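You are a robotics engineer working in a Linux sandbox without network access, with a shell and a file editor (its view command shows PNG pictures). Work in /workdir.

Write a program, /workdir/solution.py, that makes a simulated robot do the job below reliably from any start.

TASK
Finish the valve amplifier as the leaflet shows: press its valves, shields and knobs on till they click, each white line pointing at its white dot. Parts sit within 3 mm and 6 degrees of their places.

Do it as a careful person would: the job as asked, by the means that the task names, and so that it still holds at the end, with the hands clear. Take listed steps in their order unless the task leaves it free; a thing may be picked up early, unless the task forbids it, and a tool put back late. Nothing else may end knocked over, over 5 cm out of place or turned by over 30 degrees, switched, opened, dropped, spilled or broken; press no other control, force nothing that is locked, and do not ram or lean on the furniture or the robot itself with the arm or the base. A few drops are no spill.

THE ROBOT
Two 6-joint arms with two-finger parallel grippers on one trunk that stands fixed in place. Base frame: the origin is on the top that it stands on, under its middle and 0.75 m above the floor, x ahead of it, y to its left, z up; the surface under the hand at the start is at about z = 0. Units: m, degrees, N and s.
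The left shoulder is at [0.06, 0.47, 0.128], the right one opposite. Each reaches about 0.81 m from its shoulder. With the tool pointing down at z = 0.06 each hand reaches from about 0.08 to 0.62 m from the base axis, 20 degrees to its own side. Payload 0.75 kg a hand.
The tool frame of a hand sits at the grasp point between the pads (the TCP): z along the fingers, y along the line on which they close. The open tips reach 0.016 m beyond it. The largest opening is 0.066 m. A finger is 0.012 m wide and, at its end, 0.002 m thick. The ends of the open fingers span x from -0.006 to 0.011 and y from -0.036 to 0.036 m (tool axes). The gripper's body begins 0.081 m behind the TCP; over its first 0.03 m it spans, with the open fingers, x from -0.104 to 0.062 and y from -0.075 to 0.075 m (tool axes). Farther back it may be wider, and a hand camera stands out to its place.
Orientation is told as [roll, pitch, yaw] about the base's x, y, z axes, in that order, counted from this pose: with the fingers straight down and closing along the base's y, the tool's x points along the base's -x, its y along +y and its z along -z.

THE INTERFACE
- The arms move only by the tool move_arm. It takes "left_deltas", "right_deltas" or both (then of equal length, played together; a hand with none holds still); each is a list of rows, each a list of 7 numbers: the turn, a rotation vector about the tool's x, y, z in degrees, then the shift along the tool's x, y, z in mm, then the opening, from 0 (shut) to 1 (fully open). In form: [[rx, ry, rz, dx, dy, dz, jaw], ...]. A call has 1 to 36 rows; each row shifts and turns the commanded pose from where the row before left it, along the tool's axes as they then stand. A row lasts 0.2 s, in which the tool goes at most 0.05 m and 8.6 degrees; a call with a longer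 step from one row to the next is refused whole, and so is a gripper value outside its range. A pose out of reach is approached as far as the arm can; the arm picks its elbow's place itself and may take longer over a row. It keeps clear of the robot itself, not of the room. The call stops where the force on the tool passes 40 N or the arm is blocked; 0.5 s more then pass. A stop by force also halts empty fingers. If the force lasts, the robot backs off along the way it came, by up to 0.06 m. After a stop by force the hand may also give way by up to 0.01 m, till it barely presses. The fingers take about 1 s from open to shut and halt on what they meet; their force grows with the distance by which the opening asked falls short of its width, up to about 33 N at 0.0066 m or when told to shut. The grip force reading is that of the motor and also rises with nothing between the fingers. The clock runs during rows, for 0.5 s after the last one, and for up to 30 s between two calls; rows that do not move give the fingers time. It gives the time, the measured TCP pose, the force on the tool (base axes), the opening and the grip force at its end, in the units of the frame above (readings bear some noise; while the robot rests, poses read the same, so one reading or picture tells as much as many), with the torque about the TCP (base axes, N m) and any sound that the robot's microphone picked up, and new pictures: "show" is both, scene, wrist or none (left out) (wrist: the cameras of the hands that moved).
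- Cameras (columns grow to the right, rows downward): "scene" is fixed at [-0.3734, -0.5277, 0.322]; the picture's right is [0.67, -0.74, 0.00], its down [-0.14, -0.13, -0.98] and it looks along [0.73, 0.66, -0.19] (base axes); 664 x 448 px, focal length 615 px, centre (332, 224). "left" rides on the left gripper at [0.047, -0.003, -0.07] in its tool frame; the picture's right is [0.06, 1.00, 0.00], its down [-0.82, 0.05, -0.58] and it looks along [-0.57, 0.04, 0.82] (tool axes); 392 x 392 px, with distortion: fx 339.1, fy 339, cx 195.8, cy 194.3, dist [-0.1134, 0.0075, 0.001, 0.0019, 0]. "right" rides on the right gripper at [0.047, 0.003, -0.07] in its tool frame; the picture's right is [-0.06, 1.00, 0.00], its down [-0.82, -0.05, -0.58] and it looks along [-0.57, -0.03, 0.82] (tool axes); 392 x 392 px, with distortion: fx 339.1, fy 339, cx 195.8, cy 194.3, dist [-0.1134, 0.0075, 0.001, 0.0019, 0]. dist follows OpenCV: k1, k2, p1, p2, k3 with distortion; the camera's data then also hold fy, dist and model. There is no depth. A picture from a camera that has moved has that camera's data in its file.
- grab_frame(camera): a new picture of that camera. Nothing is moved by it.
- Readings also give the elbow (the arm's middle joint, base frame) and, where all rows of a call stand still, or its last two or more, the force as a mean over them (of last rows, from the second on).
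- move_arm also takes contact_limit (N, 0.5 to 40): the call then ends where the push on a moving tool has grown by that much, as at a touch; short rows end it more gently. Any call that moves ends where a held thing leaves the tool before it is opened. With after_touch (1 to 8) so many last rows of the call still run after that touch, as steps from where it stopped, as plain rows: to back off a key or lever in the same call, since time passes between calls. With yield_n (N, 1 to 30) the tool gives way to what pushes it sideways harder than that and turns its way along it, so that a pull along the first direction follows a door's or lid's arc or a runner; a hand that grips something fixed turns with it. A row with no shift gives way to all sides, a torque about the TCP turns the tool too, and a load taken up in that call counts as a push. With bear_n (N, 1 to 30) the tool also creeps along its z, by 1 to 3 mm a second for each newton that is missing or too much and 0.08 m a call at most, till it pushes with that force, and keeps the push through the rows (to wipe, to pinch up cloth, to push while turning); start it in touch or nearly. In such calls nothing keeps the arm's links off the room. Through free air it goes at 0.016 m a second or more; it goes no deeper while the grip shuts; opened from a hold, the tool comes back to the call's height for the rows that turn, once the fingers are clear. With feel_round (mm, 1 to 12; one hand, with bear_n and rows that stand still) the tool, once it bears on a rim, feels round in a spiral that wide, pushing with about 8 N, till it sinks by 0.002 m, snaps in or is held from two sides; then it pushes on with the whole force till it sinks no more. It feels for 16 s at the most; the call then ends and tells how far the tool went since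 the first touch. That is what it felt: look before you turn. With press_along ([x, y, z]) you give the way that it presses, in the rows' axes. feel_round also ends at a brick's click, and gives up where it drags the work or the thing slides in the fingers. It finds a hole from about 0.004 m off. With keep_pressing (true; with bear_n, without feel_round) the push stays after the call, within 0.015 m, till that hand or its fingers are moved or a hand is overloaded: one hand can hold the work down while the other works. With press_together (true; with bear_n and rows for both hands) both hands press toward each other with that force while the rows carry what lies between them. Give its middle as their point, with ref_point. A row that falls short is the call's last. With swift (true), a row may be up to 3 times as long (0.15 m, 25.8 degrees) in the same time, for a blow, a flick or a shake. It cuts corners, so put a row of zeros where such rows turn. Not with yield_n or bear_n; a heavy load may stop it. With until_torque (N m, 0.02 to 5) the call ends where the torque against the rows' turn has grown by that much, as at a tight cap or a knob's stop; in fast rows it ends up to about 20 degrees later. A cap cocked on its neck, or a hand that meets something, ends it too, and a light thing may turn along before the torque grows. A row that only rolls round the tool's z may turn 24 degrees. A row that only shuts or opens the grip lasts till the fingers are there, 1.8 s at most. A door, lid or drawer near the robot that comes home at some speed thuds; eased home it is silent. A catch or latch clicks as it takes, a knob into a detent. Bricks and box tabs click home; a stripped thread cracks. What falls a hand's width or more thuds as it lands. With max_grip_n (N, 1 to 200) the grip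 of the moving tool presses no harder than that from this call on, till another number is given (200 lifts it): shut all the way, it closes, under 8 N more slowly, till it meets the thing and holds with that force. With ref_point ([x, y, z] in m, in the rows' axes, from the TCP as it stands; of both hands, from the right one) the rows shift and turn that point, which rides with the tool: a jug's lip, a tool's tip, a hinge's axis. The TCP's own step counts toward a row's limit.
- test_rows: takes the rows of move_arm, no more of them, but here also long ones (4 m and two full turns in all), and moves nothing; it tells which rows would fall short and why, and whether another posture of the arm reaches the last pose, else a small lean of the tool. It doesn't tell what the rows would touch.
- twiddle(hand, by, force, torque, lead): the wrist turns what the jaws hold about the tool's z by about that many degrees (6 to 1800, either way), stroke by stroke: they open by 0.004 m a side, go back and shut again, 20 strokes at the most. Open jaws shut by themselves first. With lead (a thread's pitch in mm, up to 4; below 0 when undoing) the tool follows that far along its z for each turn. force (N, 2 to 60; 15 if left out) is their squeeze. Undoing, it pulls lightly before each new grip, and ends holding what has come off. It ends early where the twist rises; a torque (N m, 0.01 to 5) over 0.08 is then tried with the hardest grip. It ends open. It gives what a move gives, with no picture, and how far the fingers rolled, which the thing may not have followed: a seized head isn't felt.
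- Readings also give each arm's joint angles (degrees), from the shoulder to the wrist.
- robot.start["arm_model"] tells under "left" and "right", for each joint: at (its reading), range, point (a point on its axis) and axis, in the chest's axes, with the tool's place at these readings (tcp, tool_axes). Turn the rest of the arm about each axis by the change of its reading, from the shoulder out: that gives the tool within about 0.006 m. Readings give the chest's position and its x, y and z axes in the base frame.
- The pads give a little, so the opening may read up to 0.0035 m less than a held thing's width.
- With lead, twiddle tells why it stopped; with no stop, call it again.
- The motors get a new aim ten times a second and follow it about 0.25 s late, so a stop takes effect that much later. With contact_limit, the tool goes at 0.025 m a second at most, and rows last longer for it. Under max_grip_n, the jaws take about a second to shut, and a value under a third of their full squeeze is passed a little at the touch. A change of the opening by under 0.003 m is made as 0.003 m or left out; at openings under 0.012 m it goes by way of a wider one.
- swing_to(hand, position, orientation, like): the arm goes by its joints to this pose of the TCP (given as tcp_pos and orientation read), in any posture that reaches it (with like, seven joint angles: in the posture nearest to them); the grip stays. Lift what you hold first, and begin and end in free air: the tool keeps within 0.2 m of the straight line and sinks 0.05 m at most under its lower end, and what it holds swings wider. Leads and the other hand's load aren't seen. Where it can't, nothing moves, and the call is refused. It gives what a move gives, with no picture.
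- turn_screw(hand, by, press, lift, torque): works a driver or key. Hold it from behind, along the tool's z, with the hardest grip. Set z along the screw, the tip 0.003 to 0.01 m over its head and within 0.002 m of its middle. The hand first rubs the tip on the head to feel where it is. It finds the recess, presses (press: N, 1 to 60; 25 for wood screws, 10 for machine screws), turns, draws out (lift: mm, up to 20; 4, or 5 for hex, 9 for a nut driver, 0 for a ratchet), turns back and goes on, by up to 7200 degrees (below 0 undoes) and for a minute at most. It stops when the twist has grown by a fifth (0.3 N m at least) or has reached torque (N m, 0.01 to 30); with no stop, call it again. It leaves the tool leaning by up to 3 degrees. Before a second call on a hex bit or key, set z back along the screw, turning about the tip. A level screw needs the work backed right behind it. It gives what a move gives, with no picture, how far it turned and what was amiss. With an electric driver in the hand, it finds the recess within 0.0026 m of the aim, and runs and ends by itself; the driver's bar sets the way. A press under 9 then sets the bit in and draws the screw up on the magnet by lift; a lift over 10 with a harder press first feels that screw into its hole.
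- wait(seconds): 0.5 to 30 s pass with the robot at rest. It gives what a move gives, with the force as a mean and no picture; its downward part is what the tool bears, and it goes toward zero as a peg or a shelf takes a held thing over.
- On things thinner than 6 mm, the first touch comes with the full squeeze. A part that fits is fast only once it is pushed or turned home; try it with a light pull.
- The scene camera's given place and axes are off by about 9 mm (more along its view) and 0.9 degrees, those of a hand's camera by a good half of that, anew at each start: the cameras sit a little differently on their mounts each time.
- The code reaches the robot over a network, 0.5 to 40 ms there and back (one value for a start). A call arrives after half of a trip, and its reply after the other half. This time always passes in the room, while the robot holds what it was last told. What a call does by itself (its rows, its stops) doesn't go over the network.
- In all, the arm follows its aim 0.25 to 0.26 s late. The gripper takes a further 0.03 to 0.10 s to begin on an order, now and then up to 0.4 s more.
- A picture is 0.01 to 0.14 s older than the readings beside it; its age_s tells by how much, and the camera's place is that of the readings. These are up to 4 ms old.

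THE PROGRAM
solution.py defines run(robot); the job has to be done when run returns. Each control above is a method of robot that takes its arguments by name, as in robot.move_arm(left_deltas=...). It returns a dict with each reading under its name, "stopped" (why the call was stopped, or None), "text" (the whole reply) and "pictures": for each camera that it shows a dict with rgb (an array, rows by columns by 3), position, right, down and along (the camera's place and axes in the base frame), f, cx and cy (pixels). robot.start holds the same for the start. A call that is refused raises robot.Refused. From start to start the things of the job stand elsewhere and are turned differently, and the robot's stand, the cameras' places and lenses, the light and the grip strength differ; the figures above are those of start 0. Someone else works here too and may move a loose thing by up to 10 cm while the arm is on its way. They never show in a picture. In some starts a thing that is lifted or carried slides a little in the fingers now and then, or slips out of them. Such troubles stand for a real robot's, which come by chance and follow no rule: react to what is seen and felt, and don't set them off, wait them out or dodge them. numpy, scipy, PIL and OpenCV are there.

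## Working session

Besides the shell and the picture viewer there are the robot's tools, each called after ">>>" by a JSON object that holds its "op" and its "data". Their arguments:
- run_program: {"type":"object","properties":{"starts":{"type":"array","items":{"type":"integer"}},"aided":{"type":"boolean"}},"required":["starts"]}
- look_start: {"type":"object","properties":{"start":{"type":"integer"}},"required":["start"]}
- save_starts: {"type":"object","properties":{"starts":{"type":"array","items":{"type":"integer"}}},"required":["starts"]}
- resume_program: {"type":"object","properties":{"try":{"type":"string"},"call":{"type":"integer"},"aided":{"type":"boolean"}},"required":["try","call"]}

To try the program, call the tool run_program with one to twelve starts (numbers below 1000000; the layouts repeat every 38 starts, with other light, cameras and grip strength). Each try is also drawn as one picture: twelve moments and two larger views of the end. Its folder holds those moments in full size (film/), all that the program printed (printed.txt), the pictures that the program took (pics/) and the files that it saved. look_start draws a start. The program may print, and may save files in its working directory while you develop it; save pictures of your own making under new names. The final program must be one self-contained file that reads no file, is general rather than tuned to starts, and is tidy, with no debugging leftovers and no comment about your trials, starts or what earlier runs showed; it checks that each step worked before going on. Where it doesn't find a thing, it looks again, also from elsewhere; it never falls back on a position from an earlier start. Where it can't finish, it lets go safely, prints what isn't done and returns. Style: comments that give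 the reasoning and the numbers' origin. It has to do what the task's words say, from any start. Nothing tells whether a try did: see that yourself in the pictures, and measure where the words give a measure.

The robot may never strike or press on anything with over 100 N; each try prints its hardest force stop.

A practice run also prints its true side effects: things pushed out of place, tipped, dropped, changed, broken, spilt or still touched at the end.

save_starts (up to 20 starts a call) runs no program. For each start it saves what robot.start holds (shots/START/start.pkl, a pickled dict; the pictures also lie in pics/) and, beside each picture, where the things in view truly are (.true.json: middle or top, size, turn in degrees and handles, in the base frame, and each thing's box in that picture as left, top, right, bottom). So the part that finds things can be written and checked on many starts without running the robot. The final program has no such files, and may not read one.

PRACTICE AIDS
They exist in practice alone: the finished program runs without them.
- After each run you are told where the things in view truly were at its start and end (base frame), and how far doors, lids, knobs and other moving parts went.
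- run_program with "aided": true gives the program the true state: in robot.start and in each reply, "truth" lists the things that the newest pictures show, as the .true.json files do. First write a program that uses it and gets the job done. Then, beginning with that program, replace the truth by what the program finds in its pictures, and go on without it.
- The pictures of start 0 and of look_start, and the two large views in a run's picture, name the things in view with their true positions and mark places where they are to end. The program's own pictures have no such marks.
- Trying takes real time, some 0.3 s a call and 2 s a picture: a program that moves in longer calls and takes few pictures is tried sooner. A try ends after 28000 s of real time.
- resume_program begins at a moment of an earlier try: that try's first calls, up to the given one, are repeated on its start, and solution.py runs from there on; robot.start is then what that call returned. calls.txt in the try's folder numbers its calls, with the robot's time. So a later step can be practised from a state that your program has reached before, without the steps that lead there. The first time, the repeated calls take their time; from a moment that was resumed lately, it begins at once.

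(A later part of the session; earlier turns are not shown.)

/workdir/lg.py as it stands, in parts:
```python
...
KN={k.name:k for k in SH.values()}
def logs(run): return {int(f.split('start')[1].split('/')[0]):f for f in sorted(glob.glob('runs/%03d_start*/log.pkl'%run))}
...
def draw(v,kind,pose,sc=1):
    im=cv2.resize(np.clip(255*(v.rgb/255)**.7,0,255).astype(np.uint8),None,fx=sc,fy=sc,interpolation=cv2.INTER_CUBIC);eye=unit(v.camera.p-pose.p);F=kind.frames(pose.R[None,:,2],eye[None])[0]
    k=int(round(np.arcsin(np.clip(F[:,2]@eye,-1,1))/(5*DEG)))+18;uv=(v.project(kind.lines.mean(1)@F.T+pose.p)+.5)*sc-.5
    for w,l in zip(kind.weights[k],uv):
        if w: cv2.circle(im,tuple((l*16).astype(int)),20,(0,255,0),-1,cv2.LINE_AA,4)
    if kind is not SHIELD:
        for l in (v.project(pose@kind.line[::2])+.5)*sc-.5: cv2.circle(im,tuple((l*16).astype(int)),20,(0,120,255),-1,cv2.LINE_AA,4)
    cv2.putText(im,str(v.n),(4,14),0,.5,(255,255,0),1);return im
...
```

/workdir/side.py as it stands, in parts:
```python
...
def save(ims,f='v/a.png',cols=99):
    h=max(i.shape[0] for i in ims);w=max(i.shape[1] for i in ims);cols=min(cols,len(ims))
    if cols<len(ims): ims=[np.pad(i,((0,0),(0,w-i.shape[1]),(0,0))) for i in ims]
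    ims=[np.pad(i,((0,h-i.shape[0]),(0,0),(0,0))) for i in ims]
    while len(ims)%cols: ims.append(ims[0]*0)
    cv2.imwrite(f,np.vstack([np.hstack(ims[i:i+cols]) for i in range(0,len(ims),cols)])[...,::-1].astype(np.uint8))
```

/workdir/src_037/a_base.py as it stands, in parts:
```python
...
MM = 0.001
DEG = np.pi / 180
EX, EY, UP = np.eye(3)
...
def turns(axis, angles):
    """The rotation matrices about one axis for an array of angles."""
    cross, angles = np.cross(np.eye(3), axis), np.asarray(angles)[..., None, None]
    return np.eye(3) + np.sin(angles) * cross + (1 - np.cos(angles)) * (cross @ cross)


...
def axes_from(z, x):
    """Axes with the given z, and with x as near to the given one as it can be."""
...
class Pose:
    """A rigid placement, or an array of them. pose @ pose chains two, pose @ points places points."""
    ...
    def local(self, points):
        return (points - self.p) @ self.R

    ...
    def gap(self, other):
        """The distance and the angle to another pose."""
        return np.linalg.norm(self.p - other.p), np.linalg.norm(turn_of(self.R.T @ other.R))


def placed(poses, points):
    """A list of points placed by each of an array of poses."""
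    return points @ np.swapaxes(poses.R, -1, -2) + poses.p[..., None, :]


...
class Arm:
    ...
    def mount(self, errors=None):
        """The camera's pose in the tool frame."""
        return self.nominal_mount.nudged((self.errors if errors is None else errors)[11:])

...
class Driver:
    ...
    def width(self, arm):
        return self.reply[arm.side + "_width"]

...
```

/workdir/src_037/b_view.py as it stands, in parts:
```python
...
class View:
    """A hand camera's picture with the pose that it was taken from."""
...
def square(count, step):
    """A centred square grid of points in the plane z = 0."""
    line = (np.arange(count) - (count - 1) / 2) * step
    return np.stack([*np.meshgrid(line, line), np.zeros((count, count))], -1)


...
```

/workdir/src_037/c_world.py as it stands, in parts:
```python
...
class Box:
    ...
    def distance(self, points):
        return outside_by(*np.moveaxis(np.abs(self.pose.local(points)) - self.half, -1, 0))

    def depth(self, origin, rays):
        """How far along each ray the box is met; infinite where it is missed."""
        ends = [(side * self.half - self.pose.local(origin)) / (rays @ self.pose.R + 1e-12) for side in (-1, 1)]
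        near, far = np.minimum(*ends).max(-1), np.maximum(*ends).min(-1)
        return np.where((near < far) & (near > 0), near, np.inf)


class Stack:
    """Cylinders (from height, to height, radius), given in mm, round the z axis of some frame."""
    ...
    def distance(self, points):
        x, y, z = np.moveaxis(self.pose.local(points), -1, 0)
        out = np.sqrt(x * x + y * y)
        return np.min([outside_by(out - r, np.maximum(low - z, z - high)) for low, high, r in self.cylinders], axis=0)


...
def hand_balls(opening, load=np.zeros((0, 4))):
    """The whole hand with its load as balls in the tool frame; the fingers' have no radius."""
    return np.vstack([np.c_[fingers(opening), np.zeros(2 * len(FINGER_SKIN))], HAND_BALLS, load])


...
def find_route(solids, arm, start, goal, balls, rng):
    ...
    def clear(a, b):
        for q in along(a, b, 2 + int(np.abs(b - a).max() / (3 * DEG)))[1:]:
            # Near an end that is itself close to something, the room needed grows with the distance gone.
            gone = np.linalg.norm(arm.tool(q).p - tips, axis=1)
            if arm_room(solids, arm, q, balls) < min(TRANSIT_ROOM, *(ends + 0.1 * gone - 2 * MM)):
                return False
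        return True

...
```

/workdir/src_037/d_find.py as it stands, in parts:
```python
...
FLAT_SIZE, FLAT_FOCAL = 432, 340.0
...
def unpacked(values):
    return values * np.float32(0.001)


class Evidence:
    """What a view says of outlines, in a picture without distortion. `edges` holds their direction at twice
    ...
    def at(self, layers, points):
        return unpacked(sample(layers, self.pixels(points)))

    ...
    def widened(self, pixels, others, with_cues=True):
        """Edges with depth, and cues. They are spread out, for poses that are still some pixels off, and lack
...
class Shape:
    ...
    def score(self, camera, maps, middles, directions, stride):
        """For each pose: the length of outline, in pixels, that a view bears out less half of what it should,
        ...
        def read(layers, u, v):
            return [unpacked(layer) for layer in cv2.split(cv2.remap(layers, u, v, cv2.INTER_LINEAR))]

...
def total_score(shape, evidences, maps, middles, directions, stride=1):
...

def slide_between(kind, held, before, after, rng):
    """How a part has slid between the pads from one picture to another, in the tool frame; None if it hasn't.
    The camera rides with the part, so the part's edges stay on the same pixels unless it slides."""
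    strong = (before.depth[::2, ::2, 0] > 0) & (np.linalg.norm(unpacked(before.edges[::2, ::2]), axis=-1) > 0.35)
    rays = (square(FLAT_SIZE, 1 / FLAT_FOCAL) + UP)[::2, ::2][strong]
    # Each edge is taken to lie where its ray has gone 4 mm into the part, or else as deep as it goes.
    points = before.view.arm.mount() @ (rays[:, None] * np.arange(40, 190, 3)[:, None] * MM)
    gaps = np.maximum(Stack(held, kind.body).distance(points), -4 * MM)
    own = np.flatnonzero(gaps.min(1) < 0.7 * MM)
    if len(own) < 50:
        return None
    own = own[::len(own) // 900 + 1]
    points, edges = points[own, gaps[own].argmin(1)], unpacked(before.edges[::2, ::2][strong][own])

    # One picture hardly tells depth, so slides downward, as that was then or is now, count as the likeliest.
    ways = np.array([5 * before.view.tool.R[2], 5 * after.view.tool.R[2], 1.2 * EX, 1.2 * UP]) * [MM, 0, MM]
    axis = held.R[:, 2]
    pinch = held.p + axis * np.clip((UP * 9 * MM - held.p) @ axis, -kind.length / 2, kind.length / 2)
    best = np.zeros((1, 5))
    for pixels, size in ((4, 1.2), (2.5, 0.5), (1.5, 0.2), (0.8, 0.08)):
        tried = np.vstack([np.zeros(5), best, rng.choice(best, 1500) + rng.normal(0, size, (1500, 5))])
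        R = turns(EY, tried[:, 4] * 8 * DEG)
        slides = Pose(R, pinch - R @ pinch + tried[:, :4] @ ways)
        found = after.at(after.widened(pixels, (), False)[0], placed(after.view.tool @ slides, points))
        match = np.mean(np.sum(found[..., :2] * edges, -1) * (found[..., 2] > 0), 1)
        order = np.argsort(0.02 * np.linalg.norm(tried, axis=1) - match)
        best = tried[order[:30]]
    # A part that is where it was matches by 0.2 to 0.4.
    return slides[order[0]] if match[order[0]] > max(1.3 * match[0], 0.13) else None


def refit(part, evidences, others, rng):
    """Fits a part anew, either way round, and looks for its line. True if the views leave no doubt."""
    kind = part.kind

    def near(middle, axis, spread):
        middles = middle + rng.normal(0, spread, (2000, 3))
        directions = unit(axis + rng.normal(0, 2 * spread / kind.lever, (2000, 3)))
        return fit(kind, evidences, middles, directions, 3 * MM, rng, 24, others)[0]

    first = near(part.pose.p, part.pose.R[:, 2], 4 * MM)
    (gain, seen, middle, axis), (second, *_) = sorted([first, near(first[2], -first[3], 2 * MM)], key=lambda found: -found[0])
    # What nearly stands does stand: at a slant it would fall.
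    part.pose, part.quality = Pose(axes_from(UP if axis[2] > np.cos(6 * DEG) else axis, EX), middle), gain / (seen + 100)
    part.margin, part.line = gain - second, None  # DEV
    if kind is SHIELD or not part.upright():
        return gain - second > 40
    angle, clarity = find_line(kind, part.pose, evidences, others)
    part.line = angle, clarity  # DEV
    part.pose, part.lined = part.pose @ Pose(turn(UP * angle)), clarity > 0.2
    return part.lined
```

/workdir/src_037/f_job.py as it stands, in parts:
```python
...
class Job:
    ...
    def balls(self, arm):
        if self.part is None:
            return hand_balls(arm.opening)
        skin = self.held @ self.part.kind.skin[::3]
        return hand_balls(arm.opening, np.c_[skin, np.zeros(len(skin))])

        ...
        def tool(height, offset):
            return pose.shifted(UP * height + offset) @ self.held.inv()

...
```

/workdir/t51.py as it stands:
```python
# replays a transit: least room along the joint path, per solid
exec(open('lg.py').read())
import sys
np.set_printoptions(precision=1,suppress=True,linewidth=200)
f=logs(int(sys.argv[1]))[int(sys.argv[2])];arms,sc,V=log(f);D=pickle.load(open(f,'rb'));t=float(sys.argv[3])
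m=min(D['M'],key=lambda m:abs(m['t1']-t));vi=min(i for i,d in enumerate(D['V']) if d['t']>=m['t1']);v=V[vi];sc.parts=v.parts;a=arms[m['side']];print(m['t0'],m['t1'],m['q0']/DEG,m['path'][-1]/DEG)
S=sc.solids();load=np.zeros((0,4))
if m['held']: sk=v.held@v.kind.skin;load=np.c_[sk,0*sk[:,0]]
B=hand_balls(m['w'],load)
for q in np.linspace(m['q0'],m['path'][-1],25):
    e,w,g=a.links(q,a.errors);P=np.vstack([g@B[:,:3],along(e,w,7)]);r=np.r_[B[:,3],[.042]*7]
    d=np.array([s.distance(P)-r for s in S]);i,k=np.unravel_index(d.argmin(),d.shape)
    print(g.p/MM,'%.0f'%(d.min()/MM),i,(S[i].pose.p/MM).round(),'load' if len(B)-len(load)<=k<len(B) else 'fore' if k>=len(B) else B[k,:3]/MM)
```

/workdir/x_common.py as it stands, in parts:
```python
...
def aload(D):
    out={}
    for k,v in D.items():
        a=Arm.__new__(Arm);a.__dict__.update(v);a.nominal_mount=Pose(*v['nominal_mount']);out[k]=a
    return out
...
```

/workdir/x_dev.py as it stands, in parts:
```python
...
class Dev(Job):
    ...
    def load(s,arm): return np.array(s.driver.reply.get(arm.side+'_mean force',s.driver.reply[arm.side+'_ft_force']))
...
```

```bash
cd /workdir; export OMP_NUM_THREADS=1 OPENBLAS_NUM_THREADS=1; sed "s/B=hand_balls(m\['w'\],load)/B=hand_balls(0,load)/" t51.py > /tmp/t51b.py; python3 /tmp/t51b.py 37 32 1697 | head -12; cat ed.py; cat an.py; cat t48.py t49.py
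```

```text
1689.5 1696.6 [  42.    40.2   65.4   37.2  108.2 -130.4] [ 67.   15.7  78.2  49.   42.4 106.1]
[299.2 -93.3 106.5] 39 22 [ 332. -110.   27.] load
[295.4 -82.1 109. ] 34 27 [322.   3.  99.] [-10. -60. -87.]
[291.6 -71.  112. ] 32 27 [322.   3.  99.] [-10. -60. -87.]
[287.8 -60.  115.5] 27 27 [322.   3.  99.] [-24.6 -26.1 -37. ]
[283.9 -49.1 119.4] 20 27 [322.   3.  99.] [-17.1 -26.1 -37. ]
[280.  -38.4 123.8] 16 27 [322.   3.  99.] [-20.3 -21.2 -26. ]
[276.  -27.8 128.6] 13 27 [322.   3.  99.] [-12.7 -21.2 -26. ]
[271.9 -17.4 133.9] 14 27 [322.   3.  99.] [ -5.1 -21.2 -26. ]
[267.8  -7.2 139.7] 16 27 [322.   3.  99.] [ -5.1 -21.2 -26. ]
[263.5   2.7 145.9] 21 27 [322.   3.  99.] [ -9.5 -26.1 -37. ]
[259.2  12.3 152.6] 27 27 [322.   3.  99.] [ -9.5 -26.1 -37. ]
def sub(f,a,b,n=1):
    f='/workdir/src/'+[x for x in __import__('os').listdir('/workdir/src') if x.startswith(f)][0] if len(f)==1 else f
    s=open(f).read();assert s.count(a)>=1,(f,a);assert n==0 or s.count(a)==1,('many',f,a);open(f,'w').write(s.replace(a,b))
def cut(f,a,b,new):
    f='/workdir/src/'+[x for x in __import__('os').listdir('/workdir/src') if x.startswith(f)][0] if len(f)==1 else f
    s=open(f).read();i=s.index(a);j=s.index(b,i+1) if b else len(s);open(f,'w').write(s[:i]+new+s[j:])
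# compact anomalies: an.py run [starts]
import sys,glob,re
run=int(sys.argv[1]);want=list(map(int,sys.argv[2:]))
for f in sorted(glob.glob('runs/%03d_start*/log.txt'%run),key=lambda f:int(f.split('start')[1].split('/')[0])):
    s=int(f.split('start')[1].split('/')[0])
    if want and s not in want: continue
    L=open(f).read().split('\n');keep=set()
    for i,l in enumerate(L):
        if re.search('SETBACK|Traceback|Error',l):
            j=max([k for k in range(i) if ' plan ' in L[k]] or [i]);keep|={j,i-1,i} if 'not where' not in l else {i-1,i}
        if re.search('STOP|HEARD|MOVED|AMP SHIFT|UNSEEN|MISSING|search|NONE|END|RESYNC',l): keep.add(i)
        m=re.search(r'plan .* c([\d.]+) r(-?[\d.]+)',l)
        if m and (float(m[1])>16 or float(m[2])<1.5): keep.add(i)
        m=re.search(r'knob miss (-?[\d.]+)',l)
        if m and abs(float(m[1]))>2.5: keep.add(i)
        if len(re.findall(r' -?\d+:-?[\d.]+',l))>(15 if re.search(' 6[3-6]:',l) else 6): keep.add(i)
        m=re.search(r'  put .* y(-?[\d.]+)',l)
        if m and abs(float(m[1]))>3.2: keep.add(i)
    print('== start',s,'moves',sum(' put ' in l for l in L),'slid',sum('SLID' in l for l in L))
    for i in sorted(keep): print(L[i][:330])
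# builds pairs for slide_between
exec(open('lg.py').read())
import sys
out=[]
for run in (35,36):
  for s,f in logs(run).items():
    arms,sc,V=log(f)
    for i,v in enumerate(V):
        if v.tag!='closed' or i+1>=len(V) or V[i+1].held is None: continue
        kind,held=V[i+1].kind,V[i+1].held;t0=tr(v,kind,v.tool@held)
        for w in V[i+1:]:
            if w.held is None or w.tag=='closed': break
            t1=tr(w,kind,w.tool@held)
            if not t0 or not t1 or w.tag=='pressed': continue
            d=np.linalg.norm(w.tool.local(t1[0])-v.tool.local(t0[0]))/MM;dt=abs(np.arccos((w.tool@held).R[2,2].clip(-1,1))/DEG-t1[1])
            if d>3 or dt>5 or np.random.rand()<.08: out.append((run,s,v,w,kind.name,held,t0,t1,d,dt))
pickle.dump([(r,s,*[(x.arm.side,x.q,x.rgb,x.focal,x.centre,x.dist,x.width,x.n,x.tag) for x in(v,w)],k,(h.R,h.p),t0,t1,d,dt) for r,s,v,w,k,h,t0,t1,d,dt in out],open('pairs.pkl','wb'));print(len(out))
exec(open('lg.py').read())
import sys,time
np.set_printoptions(precision=1,suppress=True,linewidth=200)
A={};n=0;t=time.time();rng=np.random.default_rng(1)
for r,s,a,b,k,h,t0,t1,d,dt in pickle.load(open('pairs.pkl','rb')):
    if (r,s) not in A: A[r,s]=aload(pickle.load(open(logs(r)[s],'rb'))['arms'])
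    v,w=[View(A[r,s][x[0]],x[1],dict(rgb=x[2],f=x[3][0],fy=x[3][1],cx=x[4][0],cy=x[4][1],dist=x[5]),x[6]) for x in(a,b)]
    held=Pose(*h);sl=slide_between(KN[k],held,Evidence(v,[]),Evidence(w,[]),rng);new=sl@held if sl else held
    e=((w.tool@new).p-t1[0])/MM;e0=(held.p-v.tool.local(t0[0]))@w.tool.R.T/MM;tilt=np.arccos((w.tool@new).R[2,2].clip(-1,1))/DEG
    if sl or d>3 or dt>5: print(r,s,a[7],b[7],b[8],k,'true d%.1f dt%.0f'%(d,dt),'|','found %.1f %.0f'%(new.gap(held)[0]/MM,new.gap(held)[1]/DEG) if sl else 'none','err',e-e0,'tilt %.0f/%d'%(tilt,t1[1]))
    n+=1
print(n,(time.time()-t)/n)
```

```bash
cd /workdir; export OMP_NUM_THREADS=1 OPENBLAS_NUM_THREADS=1; python3 - <<'E'
import sys;sys.path.insert(0,'/workdir');from ed import *
sub('f',"""        skin = self.held @ self.part.kind.skin[::3]
        return hand_balls(arm.opening, np.c_[skin, np.zeros(len(skin))])""","""        skin = self.held @ self.part.kind.skin[::3]
        return hand_balls(self.driver.width(arm), np.c_[skin, np.zeros(len(skin))])""")
sub('c',"ends + 0.1 * gone - 2 * MM","ends + 0.2 * gone - 2 * MM")
E
sed -i 's/for run in (35,36):/for run in (35,36,37):/' t48.py; python3 t48.py; python3 t49.py
```

```text
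179
35 10 189 191 line knob true d0.4 dt6 | none err [-0.1  0.2  0.4] tilt 0/6
35 13 155 156 hover shield true d3.1 dt2 | none err [2.8 0.7 1.1] tilt 0/2
35 13 197 199 line knob true d2.1 dt10 | none err [-1.9  1.  -0.2] tilt 1/11
35 13 197 200 line knob true d2.1 dt10 | none err [-1.7  1.1 -0.3] tilt 1/11
35 17 209 211 line knob true d0.8 dt7 | none err [-0.1 -0.4 -0.6] tilt 0/7
35 17 209 212 line knob true d0.3 dt5 | none err [-0.1 -0.2  0.1] tilt 1/6
35 2 97 98 hover short valve true d4.0 dt2 | none err [2.6 3.  0.2] tilt 90/92
35 2 97 99 down short valve true d4.2 dt2 | none err [ 2.6  3.2 -0.3] tilt 90/92
35 2 190 191 hover tall valve true d3.3 dt0 | none err [1.9 2.7 0.1] tilt 1/1
35 2 190 192 down tall valve true d3.5 dt1 | none err [ 1.3  3.2 -0.4] tilt 0/1
35 29 140 141 hover tall valve true d1.5 dt5 | none err [ 1.5 -0.3  0.3] tilt 1/6
35 29 140 142 down tall valve true d0.9 dt5 | none err [ 0.8 -0.   0.4] tilt 1/6
35 29 150 151 line tall valve true d4.6 dt2 | found 4.2 2 err [0.3 0.4 0.4] tilt 2/2
35 29 150 152 line tall valve true d4.1 dt0 | found 4.4 2 err [ 0.5  0.6 -0.4] tilt 1/1
35 29 150 153 line tall valve true d4.1 dt2 | found 4.3 2 err [ 0.1  0.5 -0.2] tilt 1/0
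35 29 162 163 hover shield true d2.5 dt7 | found 2.0 1 err [ 0.6 -3.9 -0.8] tilt 1/7
35 36 72 74 down short valve true d3.1 dt1 | none err [-2.   2.4  0. ] tilt 90/91
35 36 123 124 hover tall valve true d3.0 dt1 | none err [-1.3  0.3  2.7] tilt 1/2
35 36 123 125 down tall valve true d3.2 dt2 | none err [-2.2 -0.1  2.4] tilt 0/2
35 36 170 171 hover shield true d4.9 dt2 | found 3.0 3 err [-2.8  1.6  1.1] tilt 3/2
35 36 170 172 hover shield true d5.1 dt2 | found 2.9 4 err [-2.4  2.   1.5] tilt 1/6
35 36 170 173 down shield true d3.5 dt1 | found 3.7 10 err [-2.2  0.  -1.1] tilt 6/3
35 7 96 97 hover short valve true d3.5 dt1 | none err [-3.2 -0.6  1.3] tilt 0/1
35 7 96 98 down short valve true d3.3 dt1 | none err [-3.1 -0.8  1. ] tilt 0/1
35 7 156 157 line tall valve true d3.3 dt1 | none err [0.9 3.1 0.5] tilt 0/1
35 7 210 212 down shield true d3.6 dt0 | none err [3.3 0.8 1.3] tilt 0/0
35 7 220 222 down shield true d3.1 dt0 | none err [-2.4 -1.5 -1.2] tilt 0/0
35 7 231 233 down shield true d3.7 dt1 | none err [-0.9  2.5  2.6] tilt 0/1
35 7 304 305 line knob true d3.2 dt1 | none err [-0.5  3.1 -0.7] tilt 0/1
35 7 304 306 line knob true d3.3 dt0 | none err [-1.   3.1 -0.3] tilt 0/0
35 8 167 169 down tall valve true d1.2 dt6 | found 1.2 1 err [ 1.  -0.6  0.4] tilt 1/6
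35 8 227 230 line knob true d3.3 dt6 | found 4.4 15 err [ 0.1 -0.3  1.5] tilt 15/7
35 8 227 231 hover knob true d3.6 dt1 | found 4.3 13 err [ 1.  -0.9  2. ] tilt 9/4
35 8 227 232 down knob true d3.4 dt2 | found 4.4 5 err [ 0.1 -0.8  1.2] tilt 3/2
35 8 246 249 line knob true d6.5 dt31 | none err [ 5.   0.8 -4.1] tilt 7/38
35 8 246 250 line knob true d7.4 dt33 | none err [ 5.6  1.3 -4.6] tilt 8/41
36 15 75 76 hover short valve true d3.3 dt4 | none err [-3.3 -0.3  0.2] tilt 0/4
36 15 75 77 down short valve true d3.3 dt8 | none err [-3.3  0.2  0.2] tilt 0/8
36 16 148 149 line tall valve true d9.5 dt0 | found 9.7 0 err [ 2.  -1.1 -0.6] tilt 0/0
36 16 148 150 line tall valve true d9.4 dt0 | found 9.6 0 err [ 1.8 -0.6 -0.4] tilt 0/0
36 16 148 151 line tall valve true d9.3 dt0 | found 9.5 0 err [ 1.8 -0.6 -0.4] tilt 0/0
36 16 160 161 hover shield true d6.1 dt16 | none err [1.4 0.1 6. ] tilt 90/106
36 16 170 171 hover shield true d5.8 dt1 | found 3.6 1 err [1.3 0.2 2.1] tilt 1/1
36 16 170 172 hover shield true d4.8 dt1 | found 4.0 1 err [1.  0.8 0.5] tilt 2/2
36 16 170 173 down shield true d5.1 dt0 | found 4.0 0 err [1.7 0.4 0.8] tilt 1/1
36 16 221 224 down knob true d3.1 dt4 | found 0.9 4 err [1.6 0.  1.6] tilt 1/1
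36 18 91 93 down short valve true d2.6 dt16 | found 4.4 8 err [-1.7  0.6  0.9] tilt 6/18
36 2 94 96 down short valve true d3.2 dt2 | none err [ 3.   0.3 -1.1] tilt 90/92
36 2 141 142 hover tall valve true d3.5 dt3 | none err [ 2.6 -2.3 -0.3] tilt 0/3
36 2 141 143 down tall valve true d3.6 dt3 | none err [ 2.7 -2.5 -0.2] tilt 0/3
36 2 237 238 hover knob true d3.9 dt1 | none err [ 2.3 -0.9  3.1] tilt 0/1
36 2 237 239 down knob true d3.1 dt0 | none err [ 1.6 -0.9  2.5] tilt 0/0
36 2 247 248 line knob true d3.2 dt1 | none err [ 2.4 -2.  -0.6] tilt 0/1
36 2 285 286 hover knob true d4.0 dt1 | none err [-4.   0.7 -0.4] tilt 90/91
36 2 285 287 down knob true d4.1 dt1 | none err [-3.8  1.7 -0.1] tilt 90/91
36 20 158 159 hover shield true d4.3 dt4 | found 4.9 3 err [ 0.3 -0.8 -0.9] tilt 3/4
36 20 158 160 hover shield true d4.3 dt4 | found 5.0 4 err [ 0.2 -1.1 -1.4] tilt 4/5
36 20 158 161 down shield true d3.4 dt2 | found 4.3 2 err [-0.3  3.  -0.5] tilt 3/3
36 21 111 113 hover tall valve true d2.6 dt9 | found 2.2 5 err [1.3 1.1 3.2] tilt 40/44
36 21 111 114 hover tall valve true d3.1 dt9 | found 3.2 1 err [1.4 1.7 3.8] tilt 29/37
36 21 111 115 down tall valve true d2.9 dt8 | found 2.3 4 err [1.3 1.9 2.4] tilt 32/36
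36 4 91 92 line tall valve true d4.2 dt0 | found 3.8 0 err [-0.   0.6  0.3] tilt 0/0
36 4 91 93 line tall valve true d4.4 dt1 | found 3.8 0 err [0.1 0.3 0.6] tilt 0/0
36 4 91 94 line tall valve true d4.3 dt1 | found 3.7 0 err [0.3 0.8 0.4] tilt 1/0
36 6 113 114 hover tall valve true d5.7 dt2 | found 5.1 2 err [0.3 0.4 0.5] tilt 2/2
36 6 113 115 hover tall valve true d5.3 dt2 | found 5.3 2 err [ 0.4  0.2 -0.1] tilt 3/3
36 6 113 116 down tall valve true d5.1 dt2 | found 4.7 2 err [0.9 0.3 0.1] tilt 3/3
36 8 269 272 down knob true d3.3 dt1 | found 2.7 2 err [0.5 0.4 0.5] tilt 0/3
36 9 112 113 hover tall valve true d3.3 dt0 | none err [-2.8  1.8 -0.4] tilt 1/1
36 9 173 175 line knob true d3.0 dt0 | none err [-1.6  2.5  0.6] tilt 0/0
37 18 125 126 line short valve true d3.1 dt0 | found 2.8 0 err [ 1.1  1.1 -0.1] tilt 0/0
37 18 125 128 line short valve true d3.5 dt0 | found 2.0 0 err [0.2 1.5 1.1] tilt 0/0
37 18 204 206 down shield true d3.2 dt5 | none err [ 1.2 -0.3  2.9] tilt 1/6
37 22 118 119 hover short valve true d4.1 dt8 | none err [0.6 2.3 3.3] tilt 0/8
37 22 118 120 down short valve true d4.2 dt7 | none err [-0.4  1.8  3.7] tilt 1/8
37 23 92 93 hover tall valve true d4.5 dt1 | none err [-2.5  3.7 -0.3] tilt 0/1
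37 23 92 94 down tall valve true d5.2 dt1 | none err [-2.9  4.3 -0.2] tilt 0/1
37 23 102 104 line tall valve true d3.0 dt0 | none err [-2.  -2.3  0.4] tilt 1/1
37 23 117 118 hover tall valve true d3.8 dt1 | none err [-1.9  0.1  3.3] tilt 0/1
37 23 117 119 down tall valve true d4.0 dt1 | none err [-1.8  0.4  3.6] tilt 0/1
37 23 131 133 down tall valve true d3.2 dt0 | none err [-3.1  0.8  0.1] tilt 0/0
37 23 141 142 line tall valve true d3.0 dt0 | none err [ 2.4 -1.8  0.2] tilt 0/0
37 23 166 167 hover shield true d3.9 dt0 | none err [-0.7  3.6  1.3] tilt 0/0
37 23 166 168 down shield true d4.8 dt0 | none err [-0.1  4.5  1.7] tilt 0/0
37 23 182 183 hover shield true d5.5 dt1 | none err [ 4.2  2.7 -2.3] tilt 0/1
37 23 182 184 down shield true d5.6 dt1 | none err [ 4.1  2.6 -2.8] tilt 0/1
37 23 192 193 hover shield true d4.4 dt0 | none err [-2.1  3.6  1.3] tilt 1/1
37 23 192 194 down shield true d4.4 dt0 | none err [-2.4  3.4  1.5] tilt 0/0
37 23 231 232 line knob true d4.1 dt0 | none err [3.6 1.8 0.6] tilt 0/0
37 23 231 233 line knob true d4.5 dt0 | none err [4.  2.1 0.2] tilt 0/0
37 24 80 84 hover short valve true d3.2 dt1 | none err [-1.1 -1.3  2.7] tilt 1/2
37 24 166 169 line knob true d1.7 dt13 | found 2.7 6 err [ 1.1 -0.9  2.8] tilt 4/15
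37 24 191 194 line knob true d1.6 dt6 | none err [ 1.4 -0.6  0.4] tilt 0/6
37 26 115 116 hover shield true d3.6 dt1 | none err [0.4 1.2 3.3] tilt 0/1
37 26 115 117 down shield true d3.9 dt1 | found 2.3 1 err [1.3 1.  1.2] tilt 1/1
37 30 71 72 line short valve true d4.9 dt2 | found 4.6 2 err [ 0.7 -0.   0.3] tilt 2/2
37 30 71 73 line short valve true d4.4 dt0 | found 5.5 2 err [ 0.3 -0.4 -1.1] tilt 1/1
37 30 71 74 line short valve true d4.9 dt2 | found 5.9 2 err [-0.5  0.2 -1.1] tilt 1/0
37 30 142 144 down shield true d0.6 dt2 | found 0.3 2 err [-0.4 -0.8  0. ] tilt 2/2
37 31 76 77 hover short valve true d3.6 dt3 | none err [ 3.5  0.7 -0.1] tilt 0/3
37 31 76 78 down short valve true d3.7 dt3 | none err [3.5 1.1 0.4] tilt 0/3
37 31 132 133 hover shield true d17.5 dt3 | none err [-3.6 17.1 -0.5] tilt 0/3
37 31 172 173 hover shield true d4.2 dt4 | found 2.2 1 err [-3.   1.2  2.1] tilt 0/4
37 31 172 174 hover shield true d3.7 dt4 | found 2.3 1 err [-2.3  1.9  2.2] tilt 1/4
37 31 172 175 down shield true d3.7 dt2 | none err [-1.4 -2.   2.7] tilt 0/2
37 32 152 154 down short valve true d3.1 dt1 | none err [-1.9  0.6  2.5] tilt 0/1
37 32 268 270 line knob true d1.8 dt7 | found 2.1 14 err [-1.3 -2.4  1.8] tilt 13/7
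37 32 268 271 hover knob true d1.8 dt7 | none err [ 1.  -1.5  0.1] tilt 13/6
37 32 268 272 down knob true d1.9 dt12 | none err [ 1.2 -1.4 -0.3] tilt 14/2
37 32 280 282 line knob true d1.9 dt7 | none err [-1.6  1.   0. ] tilt 1/8
37 33 73 74 hover short valve true d4.6 dt2 | none err [ 3.6  2.6 -1. ] tilt 90/92
37 33 73 75 down short valve true d3.4 dt2 | none err [ 2.6  2.2 -0.7] tilt 90/92
37 33 199 200 hover knob true d4.3 dt0 | none err [ 3.9 -1.2 -1. ] tilt 0/0
37 33 199 201 down knob true d3.3 dt1 | none err [ 2.9 -1.1 -1. ] tilt 1/0
37 34 99 100 hover tall valve true d3.2 dt1 | none err [ 2.5 -1.5  1.2] tilt 0/1
37 35 124 125 line tall valve true d5.2 dt1 | found 5.1 1 err [-0.2  0.1  0.1] tilt 1/1
37 35 124 126 line tall valve true d4.9 dt1 | found 5.0 1 err [ 0.2  0.5 -0.2] tilt 0/0
37 35 124 127 line tall valve true d4.7 dt0 | found 5.1 1 err [ 0.1  0.6 -0.4] tilt 0/1
37 35 178 180 line knob true d0.3 dt6 | none err [0.2 0.  0.1] tilt 0/6
37 35 178 181 hover knob true d0.8 dt6 | none err [ 0.4  0.2 -0.6] tilt 0/6
179 0.4603886471114345
```

```bash
cd /workdir; export OMP_NUM_THREADS=1 OPENBLAS_NUM_THREADS=1; cat t21.py; python3 t21.py 37 31 132 133
```

```text
import sys
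exec(open('lg.py').read())
f=logs(int(sys.argv[1]))[int(sys.argv[2])];arms,sc,V=log(f);ims=[]
for n in map(int,sys.argv[3:]):
    v=V[n-1];im=np.clip(255*(v.rgb/255)**.8,0,255).astype(np.uint8);cv2.putText(im,'%d %s'%(n,v.tag),(4,14),0,.5,(255,255,0),1);ims.append(im)
save(ims,cols=4)
```

View /workdir/v/a.png

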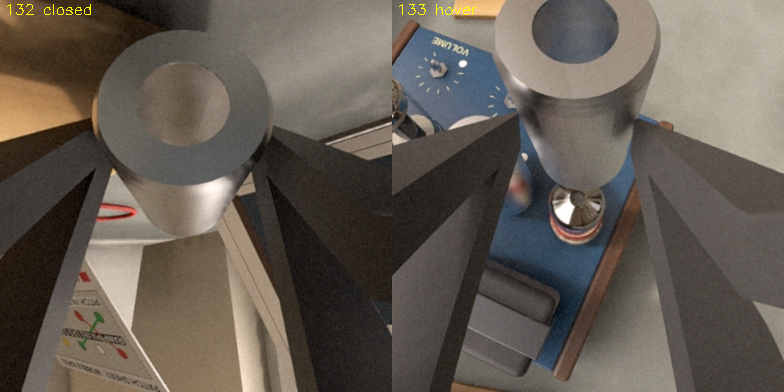

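```bash
cd /workdir; export OMP_NUM_THREADS=1 OPENBLAS_NUM_THREADS=1; python3 - <<'E'
import sys;sys.path.insert(0,'/workdir');from ed import *
cut('d',"    best = np.zeros((1, 5))\n    for pixels, size in ((4, 1.2)","    # A part that is where it was matches","""    # Plain slides and plain turns are tried much farther out than mixed ones.
    best = np.vstack([np.pad(square(31, 1.2).reshape(-1, 3), ((0, 0), (2, 0))), np.outer(np.arange(-6, 6, 0.2), np.eye(5)[4])])
    for pixels, size in ((4, 1.2), (2.5, 0.5), (1.5, 0.2), (0.8, 0.08)):
        seeds = best if pixels < 4 else np.zeros((1, 5))
        tried = np.vstack([np.zeros(5), best, rng.choice(seeds, 1500) + rng.normal(0, size, (1500, 5))])
        R = turns(EY, tried[:, 4] * 8 * DEG)
        slides = Pose(R, pinch - R @ pinch + tried[:, :4] @ ways)
        found = after.at(after.widened(pixels, (), False)[0], placed(after.view.tool @ slides, points))
        match = np.mean(np.sum(found[..., :2] * edges, -1) * (found[..., 2] > 0), 1)
        order = np.argsort(0.07 * np.tanh(np.linalg.norm(tried, axis=1) / 3.5) - match)
        best = tried[order[:30]]
    slide_between.m = match[0], match[order[0]]  # DEV
""")
E
cat > t49.py <<'E'
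exec(open('lg.py').read())
import sys,time
np.set_printoptions(precision=1,suppress=True,linewidth=200)
A={};n=0;t=time.time();rng=np.random.default_rng(1);M=[]
for r,s,a,b,k,h,t0,t1,d,dt in pickle.load(open('pairs.pkl','rb')):
    if (r,s) not in A: A[r,s]=aload(pickle.load(open(logs(r)[s],'rb'))['arms'])
    v,w=[View(A[r,s][x[0]],x[1],dict(rgb=x[2],f=x[3][0],fy=x[3][1],cx=x[4][0],cy=x[4][1],dist=x[5]),x[6]) for x in(a,b)]
    slide_between.m=(9,9);held=Pose(*h);sl=slide_between(KN[k],held,Evidence(v,[]),Evidence(w,[]),rng);new=sl@held if sl else held
    e=((w.tool@new).p-t1[0])/MM;e0=(held.p-v.tool.local(t0[0]))@w.tool.R.T/MM;tilt=np.arccos((w.tool@new).R[2,2].clip(-1,1))/DEG;m=slide_between.m
    if np.linalg.norm(e-e0)>5.7 or abs(tilt-t1[1])>7.5 or (sl and (np.linalg.norm(e-e0)>4 or d>7)) or (not sl and m[0]<.13): print(r,s,a[7],b[7],b[8],k,'true d%.1f dt%.0f'%(d,dt),'|','found %.1f %.0f'%(new.gap(held)[0]/MM,new.gap(held)[1]/DEG) if sl else 'none','err',e-e0,'tilt %.0f/%d'%(tilt,t1[1]),'m %.2f %.2f'%m)
    n+=1;M.append(m[0] if not sl else 9)
print(n,(time.time()-t)/n,np.percentile([m for m in M if m<9],[0,5,25,50,75])*100)
E
grep -n "exec\|src" dat.py | head; python3 t49.py
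```

```text
1:exec(open('side.py').read())
35 13 197 199 line knob true d2.1 dt10 | found 3.5 20 err [-2.2 -0.8  2.8] tilt 20/11 m 0.14 0.19
35 13 197 200 line knob true d2.1 dt10 | found 3.0 21 err [-2.1 -0.2  2.4] tilt 20/11 m 0.15 0.22
35 29 140 141 hover tall valve true d1.5 dt5 | none err [ 1.5 -0.3  0.3] tilt 1/6 m 0.07 0.12
35 29 140 142 down tall valve true d0.9 dt5 | none err [ 0.8 -0.   0.4] tilt 1/6 m 0.07 0.11
35 8 227 230 line knob true d3.3 dt6 | found 4.2 16 err [ 0.8 -0.3  0.4] tilt 16/7 m -0.01 0.21
35 8 246 249 line knob true d6.5 dt31 | none err [ 5.   0.8 -4.1] tilt 7/38 m 0.17 0.18
35 8 246 250 line knob true d7.4 dt33 | none err [ 5.6  1.3 -4.6] tilt 8/41 m 0.16 0.16
36 15 75 77 down short valve true d3.3 dt8 | none err [-3.3  0.2  0.2] tilt 0/8 m 0.17 0.19
36 16 148 149 line tall valve true d9.5 dt0 | found 9.8 0 err [ 2.  -1.2 -0.6] tilt 0/0 m 0.12 0.33
36 16 148 150 line tall valve true d9.4 dt0 | found 9.8 0 err [ 1.8 -0.8 -0.6] tilt 0/0 m 0.13 0.34
36 16 148 151 line tall valve true d9.3 dt0 | found 9.5 0 err [ 1.8 -0.7 -0.4] tilt 0/0 m 0.13 0.34
36 16 160 161 hover shield true d6.1 dt16 | none err [1.4 0.1 6. ] tilt 90/106 m 0.01 0.08
36 21 111 114 hover tall valve true d3.1 dt9 | found 3.0 2 err [1.4 1.6 3.5] tilt 29/37 m 0.16 0.23
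37 18 204 206 down shield true d3.2 dt5 | none err [ 1.2 -0.3  2.9] tilt 1/6 m 0.08 0.10
37 22 118 119 hover short valve true d4.1 dt8 | none err [0.6 2.3 3.3] tilt 0/8 m 0.15 0.17
37 24 166 169 line knob true d1.7 dt13 | found 2.9 6 err [ 1.1 -0.7  2.9] tilt 4/15 m 0.03 0.13
37 31 132 133 hover shield true d17.5 dt3 | none err [-3.6 17.1 -0.5] tilt 0/3 m 0.00 0.07
37 32 268 272 down knob true d1.9 dt12 | none err [ 1.2 -1.4 -0.3] tilt 14/2 m 0.13 0.16
179 0.505857524925104 [ 0.4 13.2 18.4 25.4 33.9]
```

```bash
cd /workdir; export OMP_NUM_THREADS=1 OPENBLAS_NUM_THREADS=1; cat side.py | head -8; cp src/d_find.py /tmp/d_keep.py; python3 - <<'E'
import sys;sys.path.insert(0,'/workdir');from ed import *
sub('d',"np.arange(40, 190, 3)","np.arange(40, 190, 1.5)")
sub('d',"distance(points), -4 * MM)","distance(points), -(4 if kind in VALVES else 0.5) * MM)")
E
python3 t49.py | grep -v "valve true"
```

```text
exec(open('off.py').read())
def side(v,p,ax,z0,z1,half,sc=7):
    n=unit(np.cross(ax,v.camera.p-p));zs=np.arange(z1,z0,-1/sc);rs=np.arange(-half,half,1/sc)
    P=p+zs[:,None,None]*MM*ax+rs[None,:,None]*MM*n
    im=cv2.remap(v.rgb,v.project(P).astype(np.float32),None,cv2.INTER_CUBIC)
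    im=np.clip(255*(np.clip(im,0,255)/255)**0.7,0,255).astype(np.uint8).copy()
    for z in range(int(np.ceil(z0/5))*5,int(z1),5):
        y=int((z1-z)*sc);cv2.line(im,(0,y),(8,y),(0,255,255),1);cv2.line(im,(int(half*sc)-3,y),(int(half*sc)+3,y),(0,255,255),1)
35 8 246 249 line knob true d6.5 dt31 | found 3.6 26 err [ 1.7 -0.4 -3.9] tilt 19/38 m 0.17 0.27
35 8 246 250 line knob true d7.4 dt33 | found 3.9 27 err [ 2.2 -0.5 -5.7] tilt 20/41 m 0.15 0.26
36 16 160 161 hover shield true d6.1 dt16 | none err [1.4 0.1 6. ] tilt 90/106 m 0.01 0.12
37 18 204 206 down shield true d3.2 dt5 | none err [ 1.2 -0.3  2.9] tilt 1/6 m 0.08 0.10
37 31 132 133 hover shield true d17.5 dt3 | none err [-3.6 17.1 -0.5] tilt 0/3 m -0.00 0.07
179 0.5501434696453243 [-0.1 13.4 18.8 26.  34.5]
```

```bash
cd /workdir; export OMP_NUM_THREADS=1 OPENBLAS_NUM_THREADS=1; cat > t52.py <<'E'
exec(open('lg.py').read())
np.set_printoptions(precision=2,suppress=True,linewidth=200)
rng=np.random.default_rng(1);ims=[]
for r,s,a,b,k,h,t0,t1,d,dt in pickle.load(open('pairs.pkl','rb')):
    if (r,s,b[7]) not in [(37,31,133),(36,16,161)]: continue
    A=aload(pickle.load(open(logs(r)[s],'rb'))['arms'])
    v,w=[View(A[x[0]],x[1],dict(rgb=x[2],f=x[3][0],fy=x[3][1],cx=x[4][0],cy=x[4][1],dist=x[5]),x[6]) for x in(a,b)]
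    held=Pose(*h);kind=KN[k];v.n=a[7];w.n=b[7]
    print(held.p/MM,held.R[:,2],v.tool.local(t0[0])/MM,w.tool.local(t1[0])/MM,v.tool.R[2],w.tool.R[2])
    for x in (v,w):
        e=Evidence(x,[]);n=4000;t=rng.normal(0,1,(n,3))*[8*MM,8*MM,10*DEG];best=None
        for px,sz in ((6,1),(3,.3),(1.5,.12),(0,.05)):
            if best is not None: t=rng.choice(best,n)+rng.normal(0,sz,(n,3))*[8*MM,8*MM,10*DEG]
            mid=x.tool@(held.p+np.c_[t[:,0],0*t[:,0],t[:,1]]);ax=(turns(EY,t[:,2])@held.R[:,2])@x.tool.R.T
            g,sn=total_score(kind,[e],[e.widened(px,())],mid,ax);o=np.argsort(-g);best=t[o[:30]]
        print('  fit',best[0]/[MM,MM,DEG],g[o[0]],sn[o[0]])
        ims.append(draw(x,kind,Pose(axes_from(ax[o[0]],EX),mid[o[0]])))
save(ims,cols=4)
E
python3 t52.py
```

```text
[-8.6  -0.    7.71] [-1.    0.    0.03] [-8.44 -0.45  8.16] [-8.74  0.8  14.14] [-0.03  0.24 -0.97] [-0.02  0.02 -1.  ]
  fit [ 0.51 -1.09  0.24] 162.8562469482422 861.1732177734375
  fit [ 0.43  3.17 15.2 ] 163.80111694335938 560.1136474609375
[-7.45  0.   19.25] [ 0.74 -0.   -0.68] [-7.58  1.82 20.46] [ 4.55  0.04 32.94] [-0.67  0.15 -0.73] [ 0.74 -0.   -0.68]
  fit [-0.57  0.2  -0.26] 105.24636840820312 683.5078125
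  fit [12.27 10.31  1.19] -35.83639907836914 689.9050903320312
```

View /workdir/v/a.png

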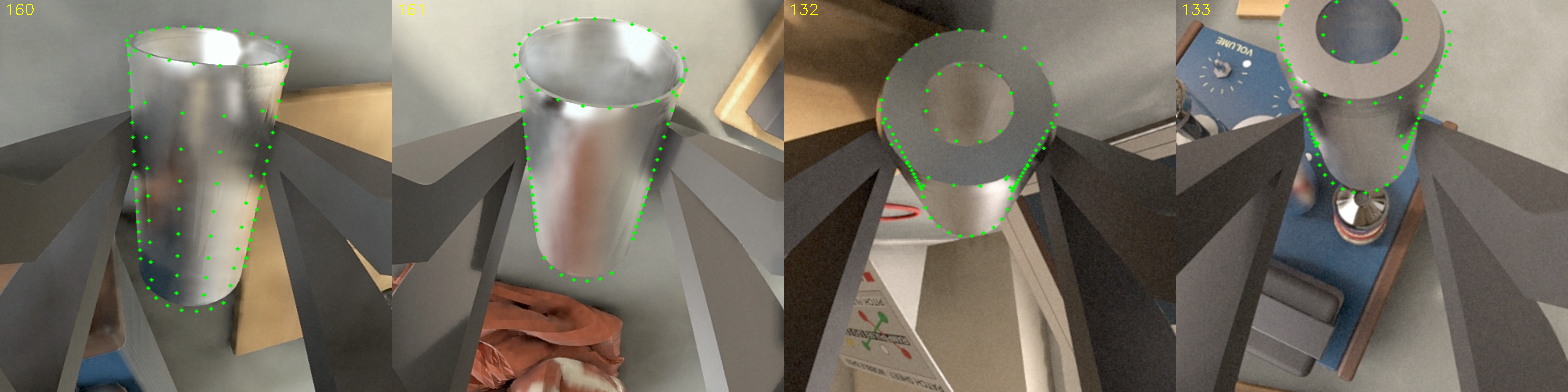

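```bash
cd /workdir; export OMP_NUM_THREADS=1 OPENBLAS_NUM_THREADS=1; python3 - <<'E'
import sys;sys.path.insert(0,'/workdir');from ed import *
cut('d',"def slide_between(","def refit(",'''def slide_between(kind, held, before, after, rng):
    """How a part has slid between the pads from one picture to another, in the tool frame; None if it hasn't.
    The camera rides with the part, so the part's edges stay on the same pixels unless it slides."""
    strong = (before.depth[::2, ::2, 0] > 0) & (np.linalg.norm(unpacked(before.edges[::2, ::2]), axis=-1) > 0.35)
    rays = (square(FLAT_SIZE, 1 / FLAT_FOCAL) + UP)[::2, ::2][strong]
    # Each edge is taken to lie where its ray comes closest to the part or meets it, in glass 4 mm farther in.
    points = before.view.arm.mount() @ (rays[:, None] * np.arange(40, 190, 1.5)[:, None] * MM)
    gaps = np.maximum(Stack(held, kind.body).distance(points), -(4 if kind in VALVES else 0.5) * MM)
    own = np.flatnonzero(gaps.min(1) < 0.7 * MM)
    if len(own) < 50:
        return None
    own = own[::len(own) // 900 + 1]
    points, edges = points[own, gaps[own].argmin(1)], unpacked(before.edges[::2, ::2][strong][own])

    def same_edges(slides, pixels):
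        found = after.at(after.widened(pixels, (), False)[0], placed(after.view.tool @ slides, points))
        return np.mean(np.sum(found[..., :2] * edges, -1) * (found[..., 2] > 0), 1)

    def outline(slides, pixels):
        poses = after.view.tool @ slides @ held
        gain, seen = total_score(kind, [after], [after.widened(pixels, ())], poses.p, poses.R[:, :, 2])
        return gain / (seen + 100)

    # One picture hardly tells depth, so slides downward, as that was then or is now, count as the likeliest.
    ways = np.array([5 * before.view.tool.R[2], 5 * after.view.tool.R[2], 1.2 * EX, 1.2 * UP]) * [MM, 0, MM]
    axis = held.R[:, 2]
    pinch = held.p + axis * np.clip((UP * 9 * MM - held.p) @ axis, -kind.length / 2, kind.length / 2)

    def best_slide(score):
        """The slide with the best score, that score, and the score of no slide. Plain shifts and plain turns
        are tried much farther out than mixed ones."""
        shifts, tilts = square(31, 1.2).reshape(-1, 3), np.arange(-6, 6, 0.2)
        best, seeds = np.vstack([np.pad(shifts, ((0, 0), (2, 0))), np.outer(tilts, np.eye(5)[4])]), np.zeros((1, 5))
        for pixels, size in ((4, 1.2), (2.5, 0.5), (1.5, 0.2), (0.8, 0.08)):
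            tried = np.vstack([np.zeros(5), best, rng.choice(seeds, 1500) + rng.normal(0, size, (1500, 5))])
            R = turns(EY, tried[:, 4] * 8 * DEG)
            slides = Pose(R, pinch - R @ pinch + tried[:, :4] @ ways)
            match = score(slides, pixels)
            order = np.argsort(0.07 * np.tanh(np.linalg.norm(tried, axis=1) / 3.5) - match)
            best = seeds = tried[order[:30]]
        return slides[order[0]], match[order[0]], match[0]

    # The edges of a part that is where it was match by 0.13 to 0.4.
    slide, match, unmoved = best_slide(same_edges)
    slide_between.m = unmoved, match  # DEV
    if match > max(1.3 * unmoved, 0.13):
        return slide
    # One that has gone far looks so different that only its outline, the coarser guide, can be followed.
    if unmoved < 0.1:
        slide, match, unmoved = best_slide(outline)
        slide_between.m = unmoved, match  # DEV
        if match > unmoved + 0.2:
            return slide
    return None


''')
E
sed -i "s/or (not sl and m\[0\]<.13)/or m[0]<.1/" t49.py; python3 t49.py
```

```text
35 29 140 141 hover tall valve true d1.5 dt5 | found 8.6 5 err [ 0.7 -0.3  8.9] tilt 5/6 m -0.12 0.23
35 29 140 142 down tall valve true d0.9 dt5 | found 9.5 5 err [ 0.2 -0.1 10. ] tilt 5/6 m -0.08 0.22
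35 36 170 173 down shield true d3.5 dt1 | found 2.5 9 err [-2.2  0.4  0.1] tilt 5/3 m 0.04 0.28
35 8 227 230 line knob true d3.3 dt6 | found 3.7 9 err [ 0.5 -0.3 -0.1] tilt 9/7 m -0.01 0.28
35 8 227 231 hover knob true d3.6 dt1 | found 3.8 8 err [ 0.5 -1.3  0.4] tilt 4/4 m -0.01 0.35
35 8 227 232 down knob true d3.4 dt2 | found 3.9 5 err [-0.2 -1.1 -0. ] tilt 2/2 m 0.03 0.34
35 8 246 249 line knob true d6.5 dt31 | found 3.6 26 err [ 1.7 -0.4 -4.1] tilt 19/38 m 0.17 0.27
35 8 246 250 line knob true d7.4 dt33 | found 4.0 27 err [ 2.3 -0.5 -6. ] tilt 20/41 m 0.15 0.26
36 15 75 77 down short valve true d3.3 dt8 | none err [-3.3  0.2  0.2] tilt 0/8 m 0.16 0.19
36 16 148 149 line tall valve true d9.5 dt0 | found 9.7 0 err [ 2.  -1.1 -0.5] tilt 0/0 m 0.12 0.33
36 16 148 150 line tall valve true d9.4 dt0 | found 9.6 0 err [ 1.8 -0.7 -0.4] tilt 0/0 m 0.13 0.33
36 16 148 151 line tall valve true d9.3 dt0 | found 9.9 0 err [ 1.8 -0.9 -0.8] tilt 0/0 m 0.13 0.34
36 16 160 161 hover shield true d6.1 dt16 | found 4.1 16 err [ 1.5 -0.2  1.9] tilt 106/106 m -0.19 0.28
36 16 170 171 hover shield true d5.8 dt1 | found 3.7 1 err [1.3 0.  2.1] tilt 1/1 m 0.10 0.20
36 18 91 93 down short valve true d2.6 dt16 | found 4.5 9 err [-2.   0.6 -0.1] tilt 8/18 m 0.02 0.14
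36 20 158 159 hover shield true d4.3 dt4 | found 5.0 1 err [ 0.3 -1.9 -1.2] tilt 1/4 m 0.10 0.22
36 20 158 160 hover shield true d4.3 dt4 | found 5.0 3 err [ 0.2 -1.5 -1.5] tilt 3/5 m 0.10 0.23
36 21 111 115 down tall valve true d2.9 dt8 | none err [1.1 2.7 0.3] tilt 28/36 m 0.20 0.25
36 6 113 114 hover tall valve true d5.7 dt2 | found 5.0 2 err [0.4 0.4 0.6] tilt 1/2 m 0.10 0.15
36 6 113 115 hover tall valve true d5.3 dt2 | found 4.9 2 err [0.6 0.3 0.4] tilt 3/3 m 0.09 0.15
36 8 269 272 down knob true d3.3 dt1 | found 3.1 1 err [ 0.2 -0.4  0.3] tilt 1/3 m 0.09 0.32
37 18 204 206 down shield true d3.2 dt5 | none err [ 1.2 -0.3  2.9] tilt 1/6 m 0.05 0.10
37 22 118 119 hover short valve true d4.1 dt8 | none err [0.6 2.3 3.3] tilt 0/8 m 0.14 0.17
37 24 166 169 line knob true d1.7 dt13 | found 3.4 14 err [0.4 1.  2.6] tilt 12/15 m 0.04 0.22
37 30 71 72 line short valve true d4.9 dt2 | found 5.1 1 err [ 0.6  0.  -0.1] tilt 1/2 m 0.09 0.21
37 30 71 73 line short valve true d4.4 dt0 | found 6.4 1 err [ 0.2 -0.3 -2.1] tilt 1/1 m 0.10 0.22
37 31 132 133 hover shield true d17.5 dt3 | none err [-3.6 17.1 -0.5] tilt 0/3 m -0.17 -0.02
37 31 172 173 hover shield true d4.2 dt4 | found 1.9 4 err [-2.3 -1.6  1.8] tilt 4/4 m 0.02 0.16
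37 31 172 174 hover shield true d3.7 dt4 | found 1.3 2 err [-1.9  0.1  2. ] tilt 2/4 m 0.02 0.16
179 0.5663588419972851 [-17.2  13.7  19.8  26.2  34.7]
```

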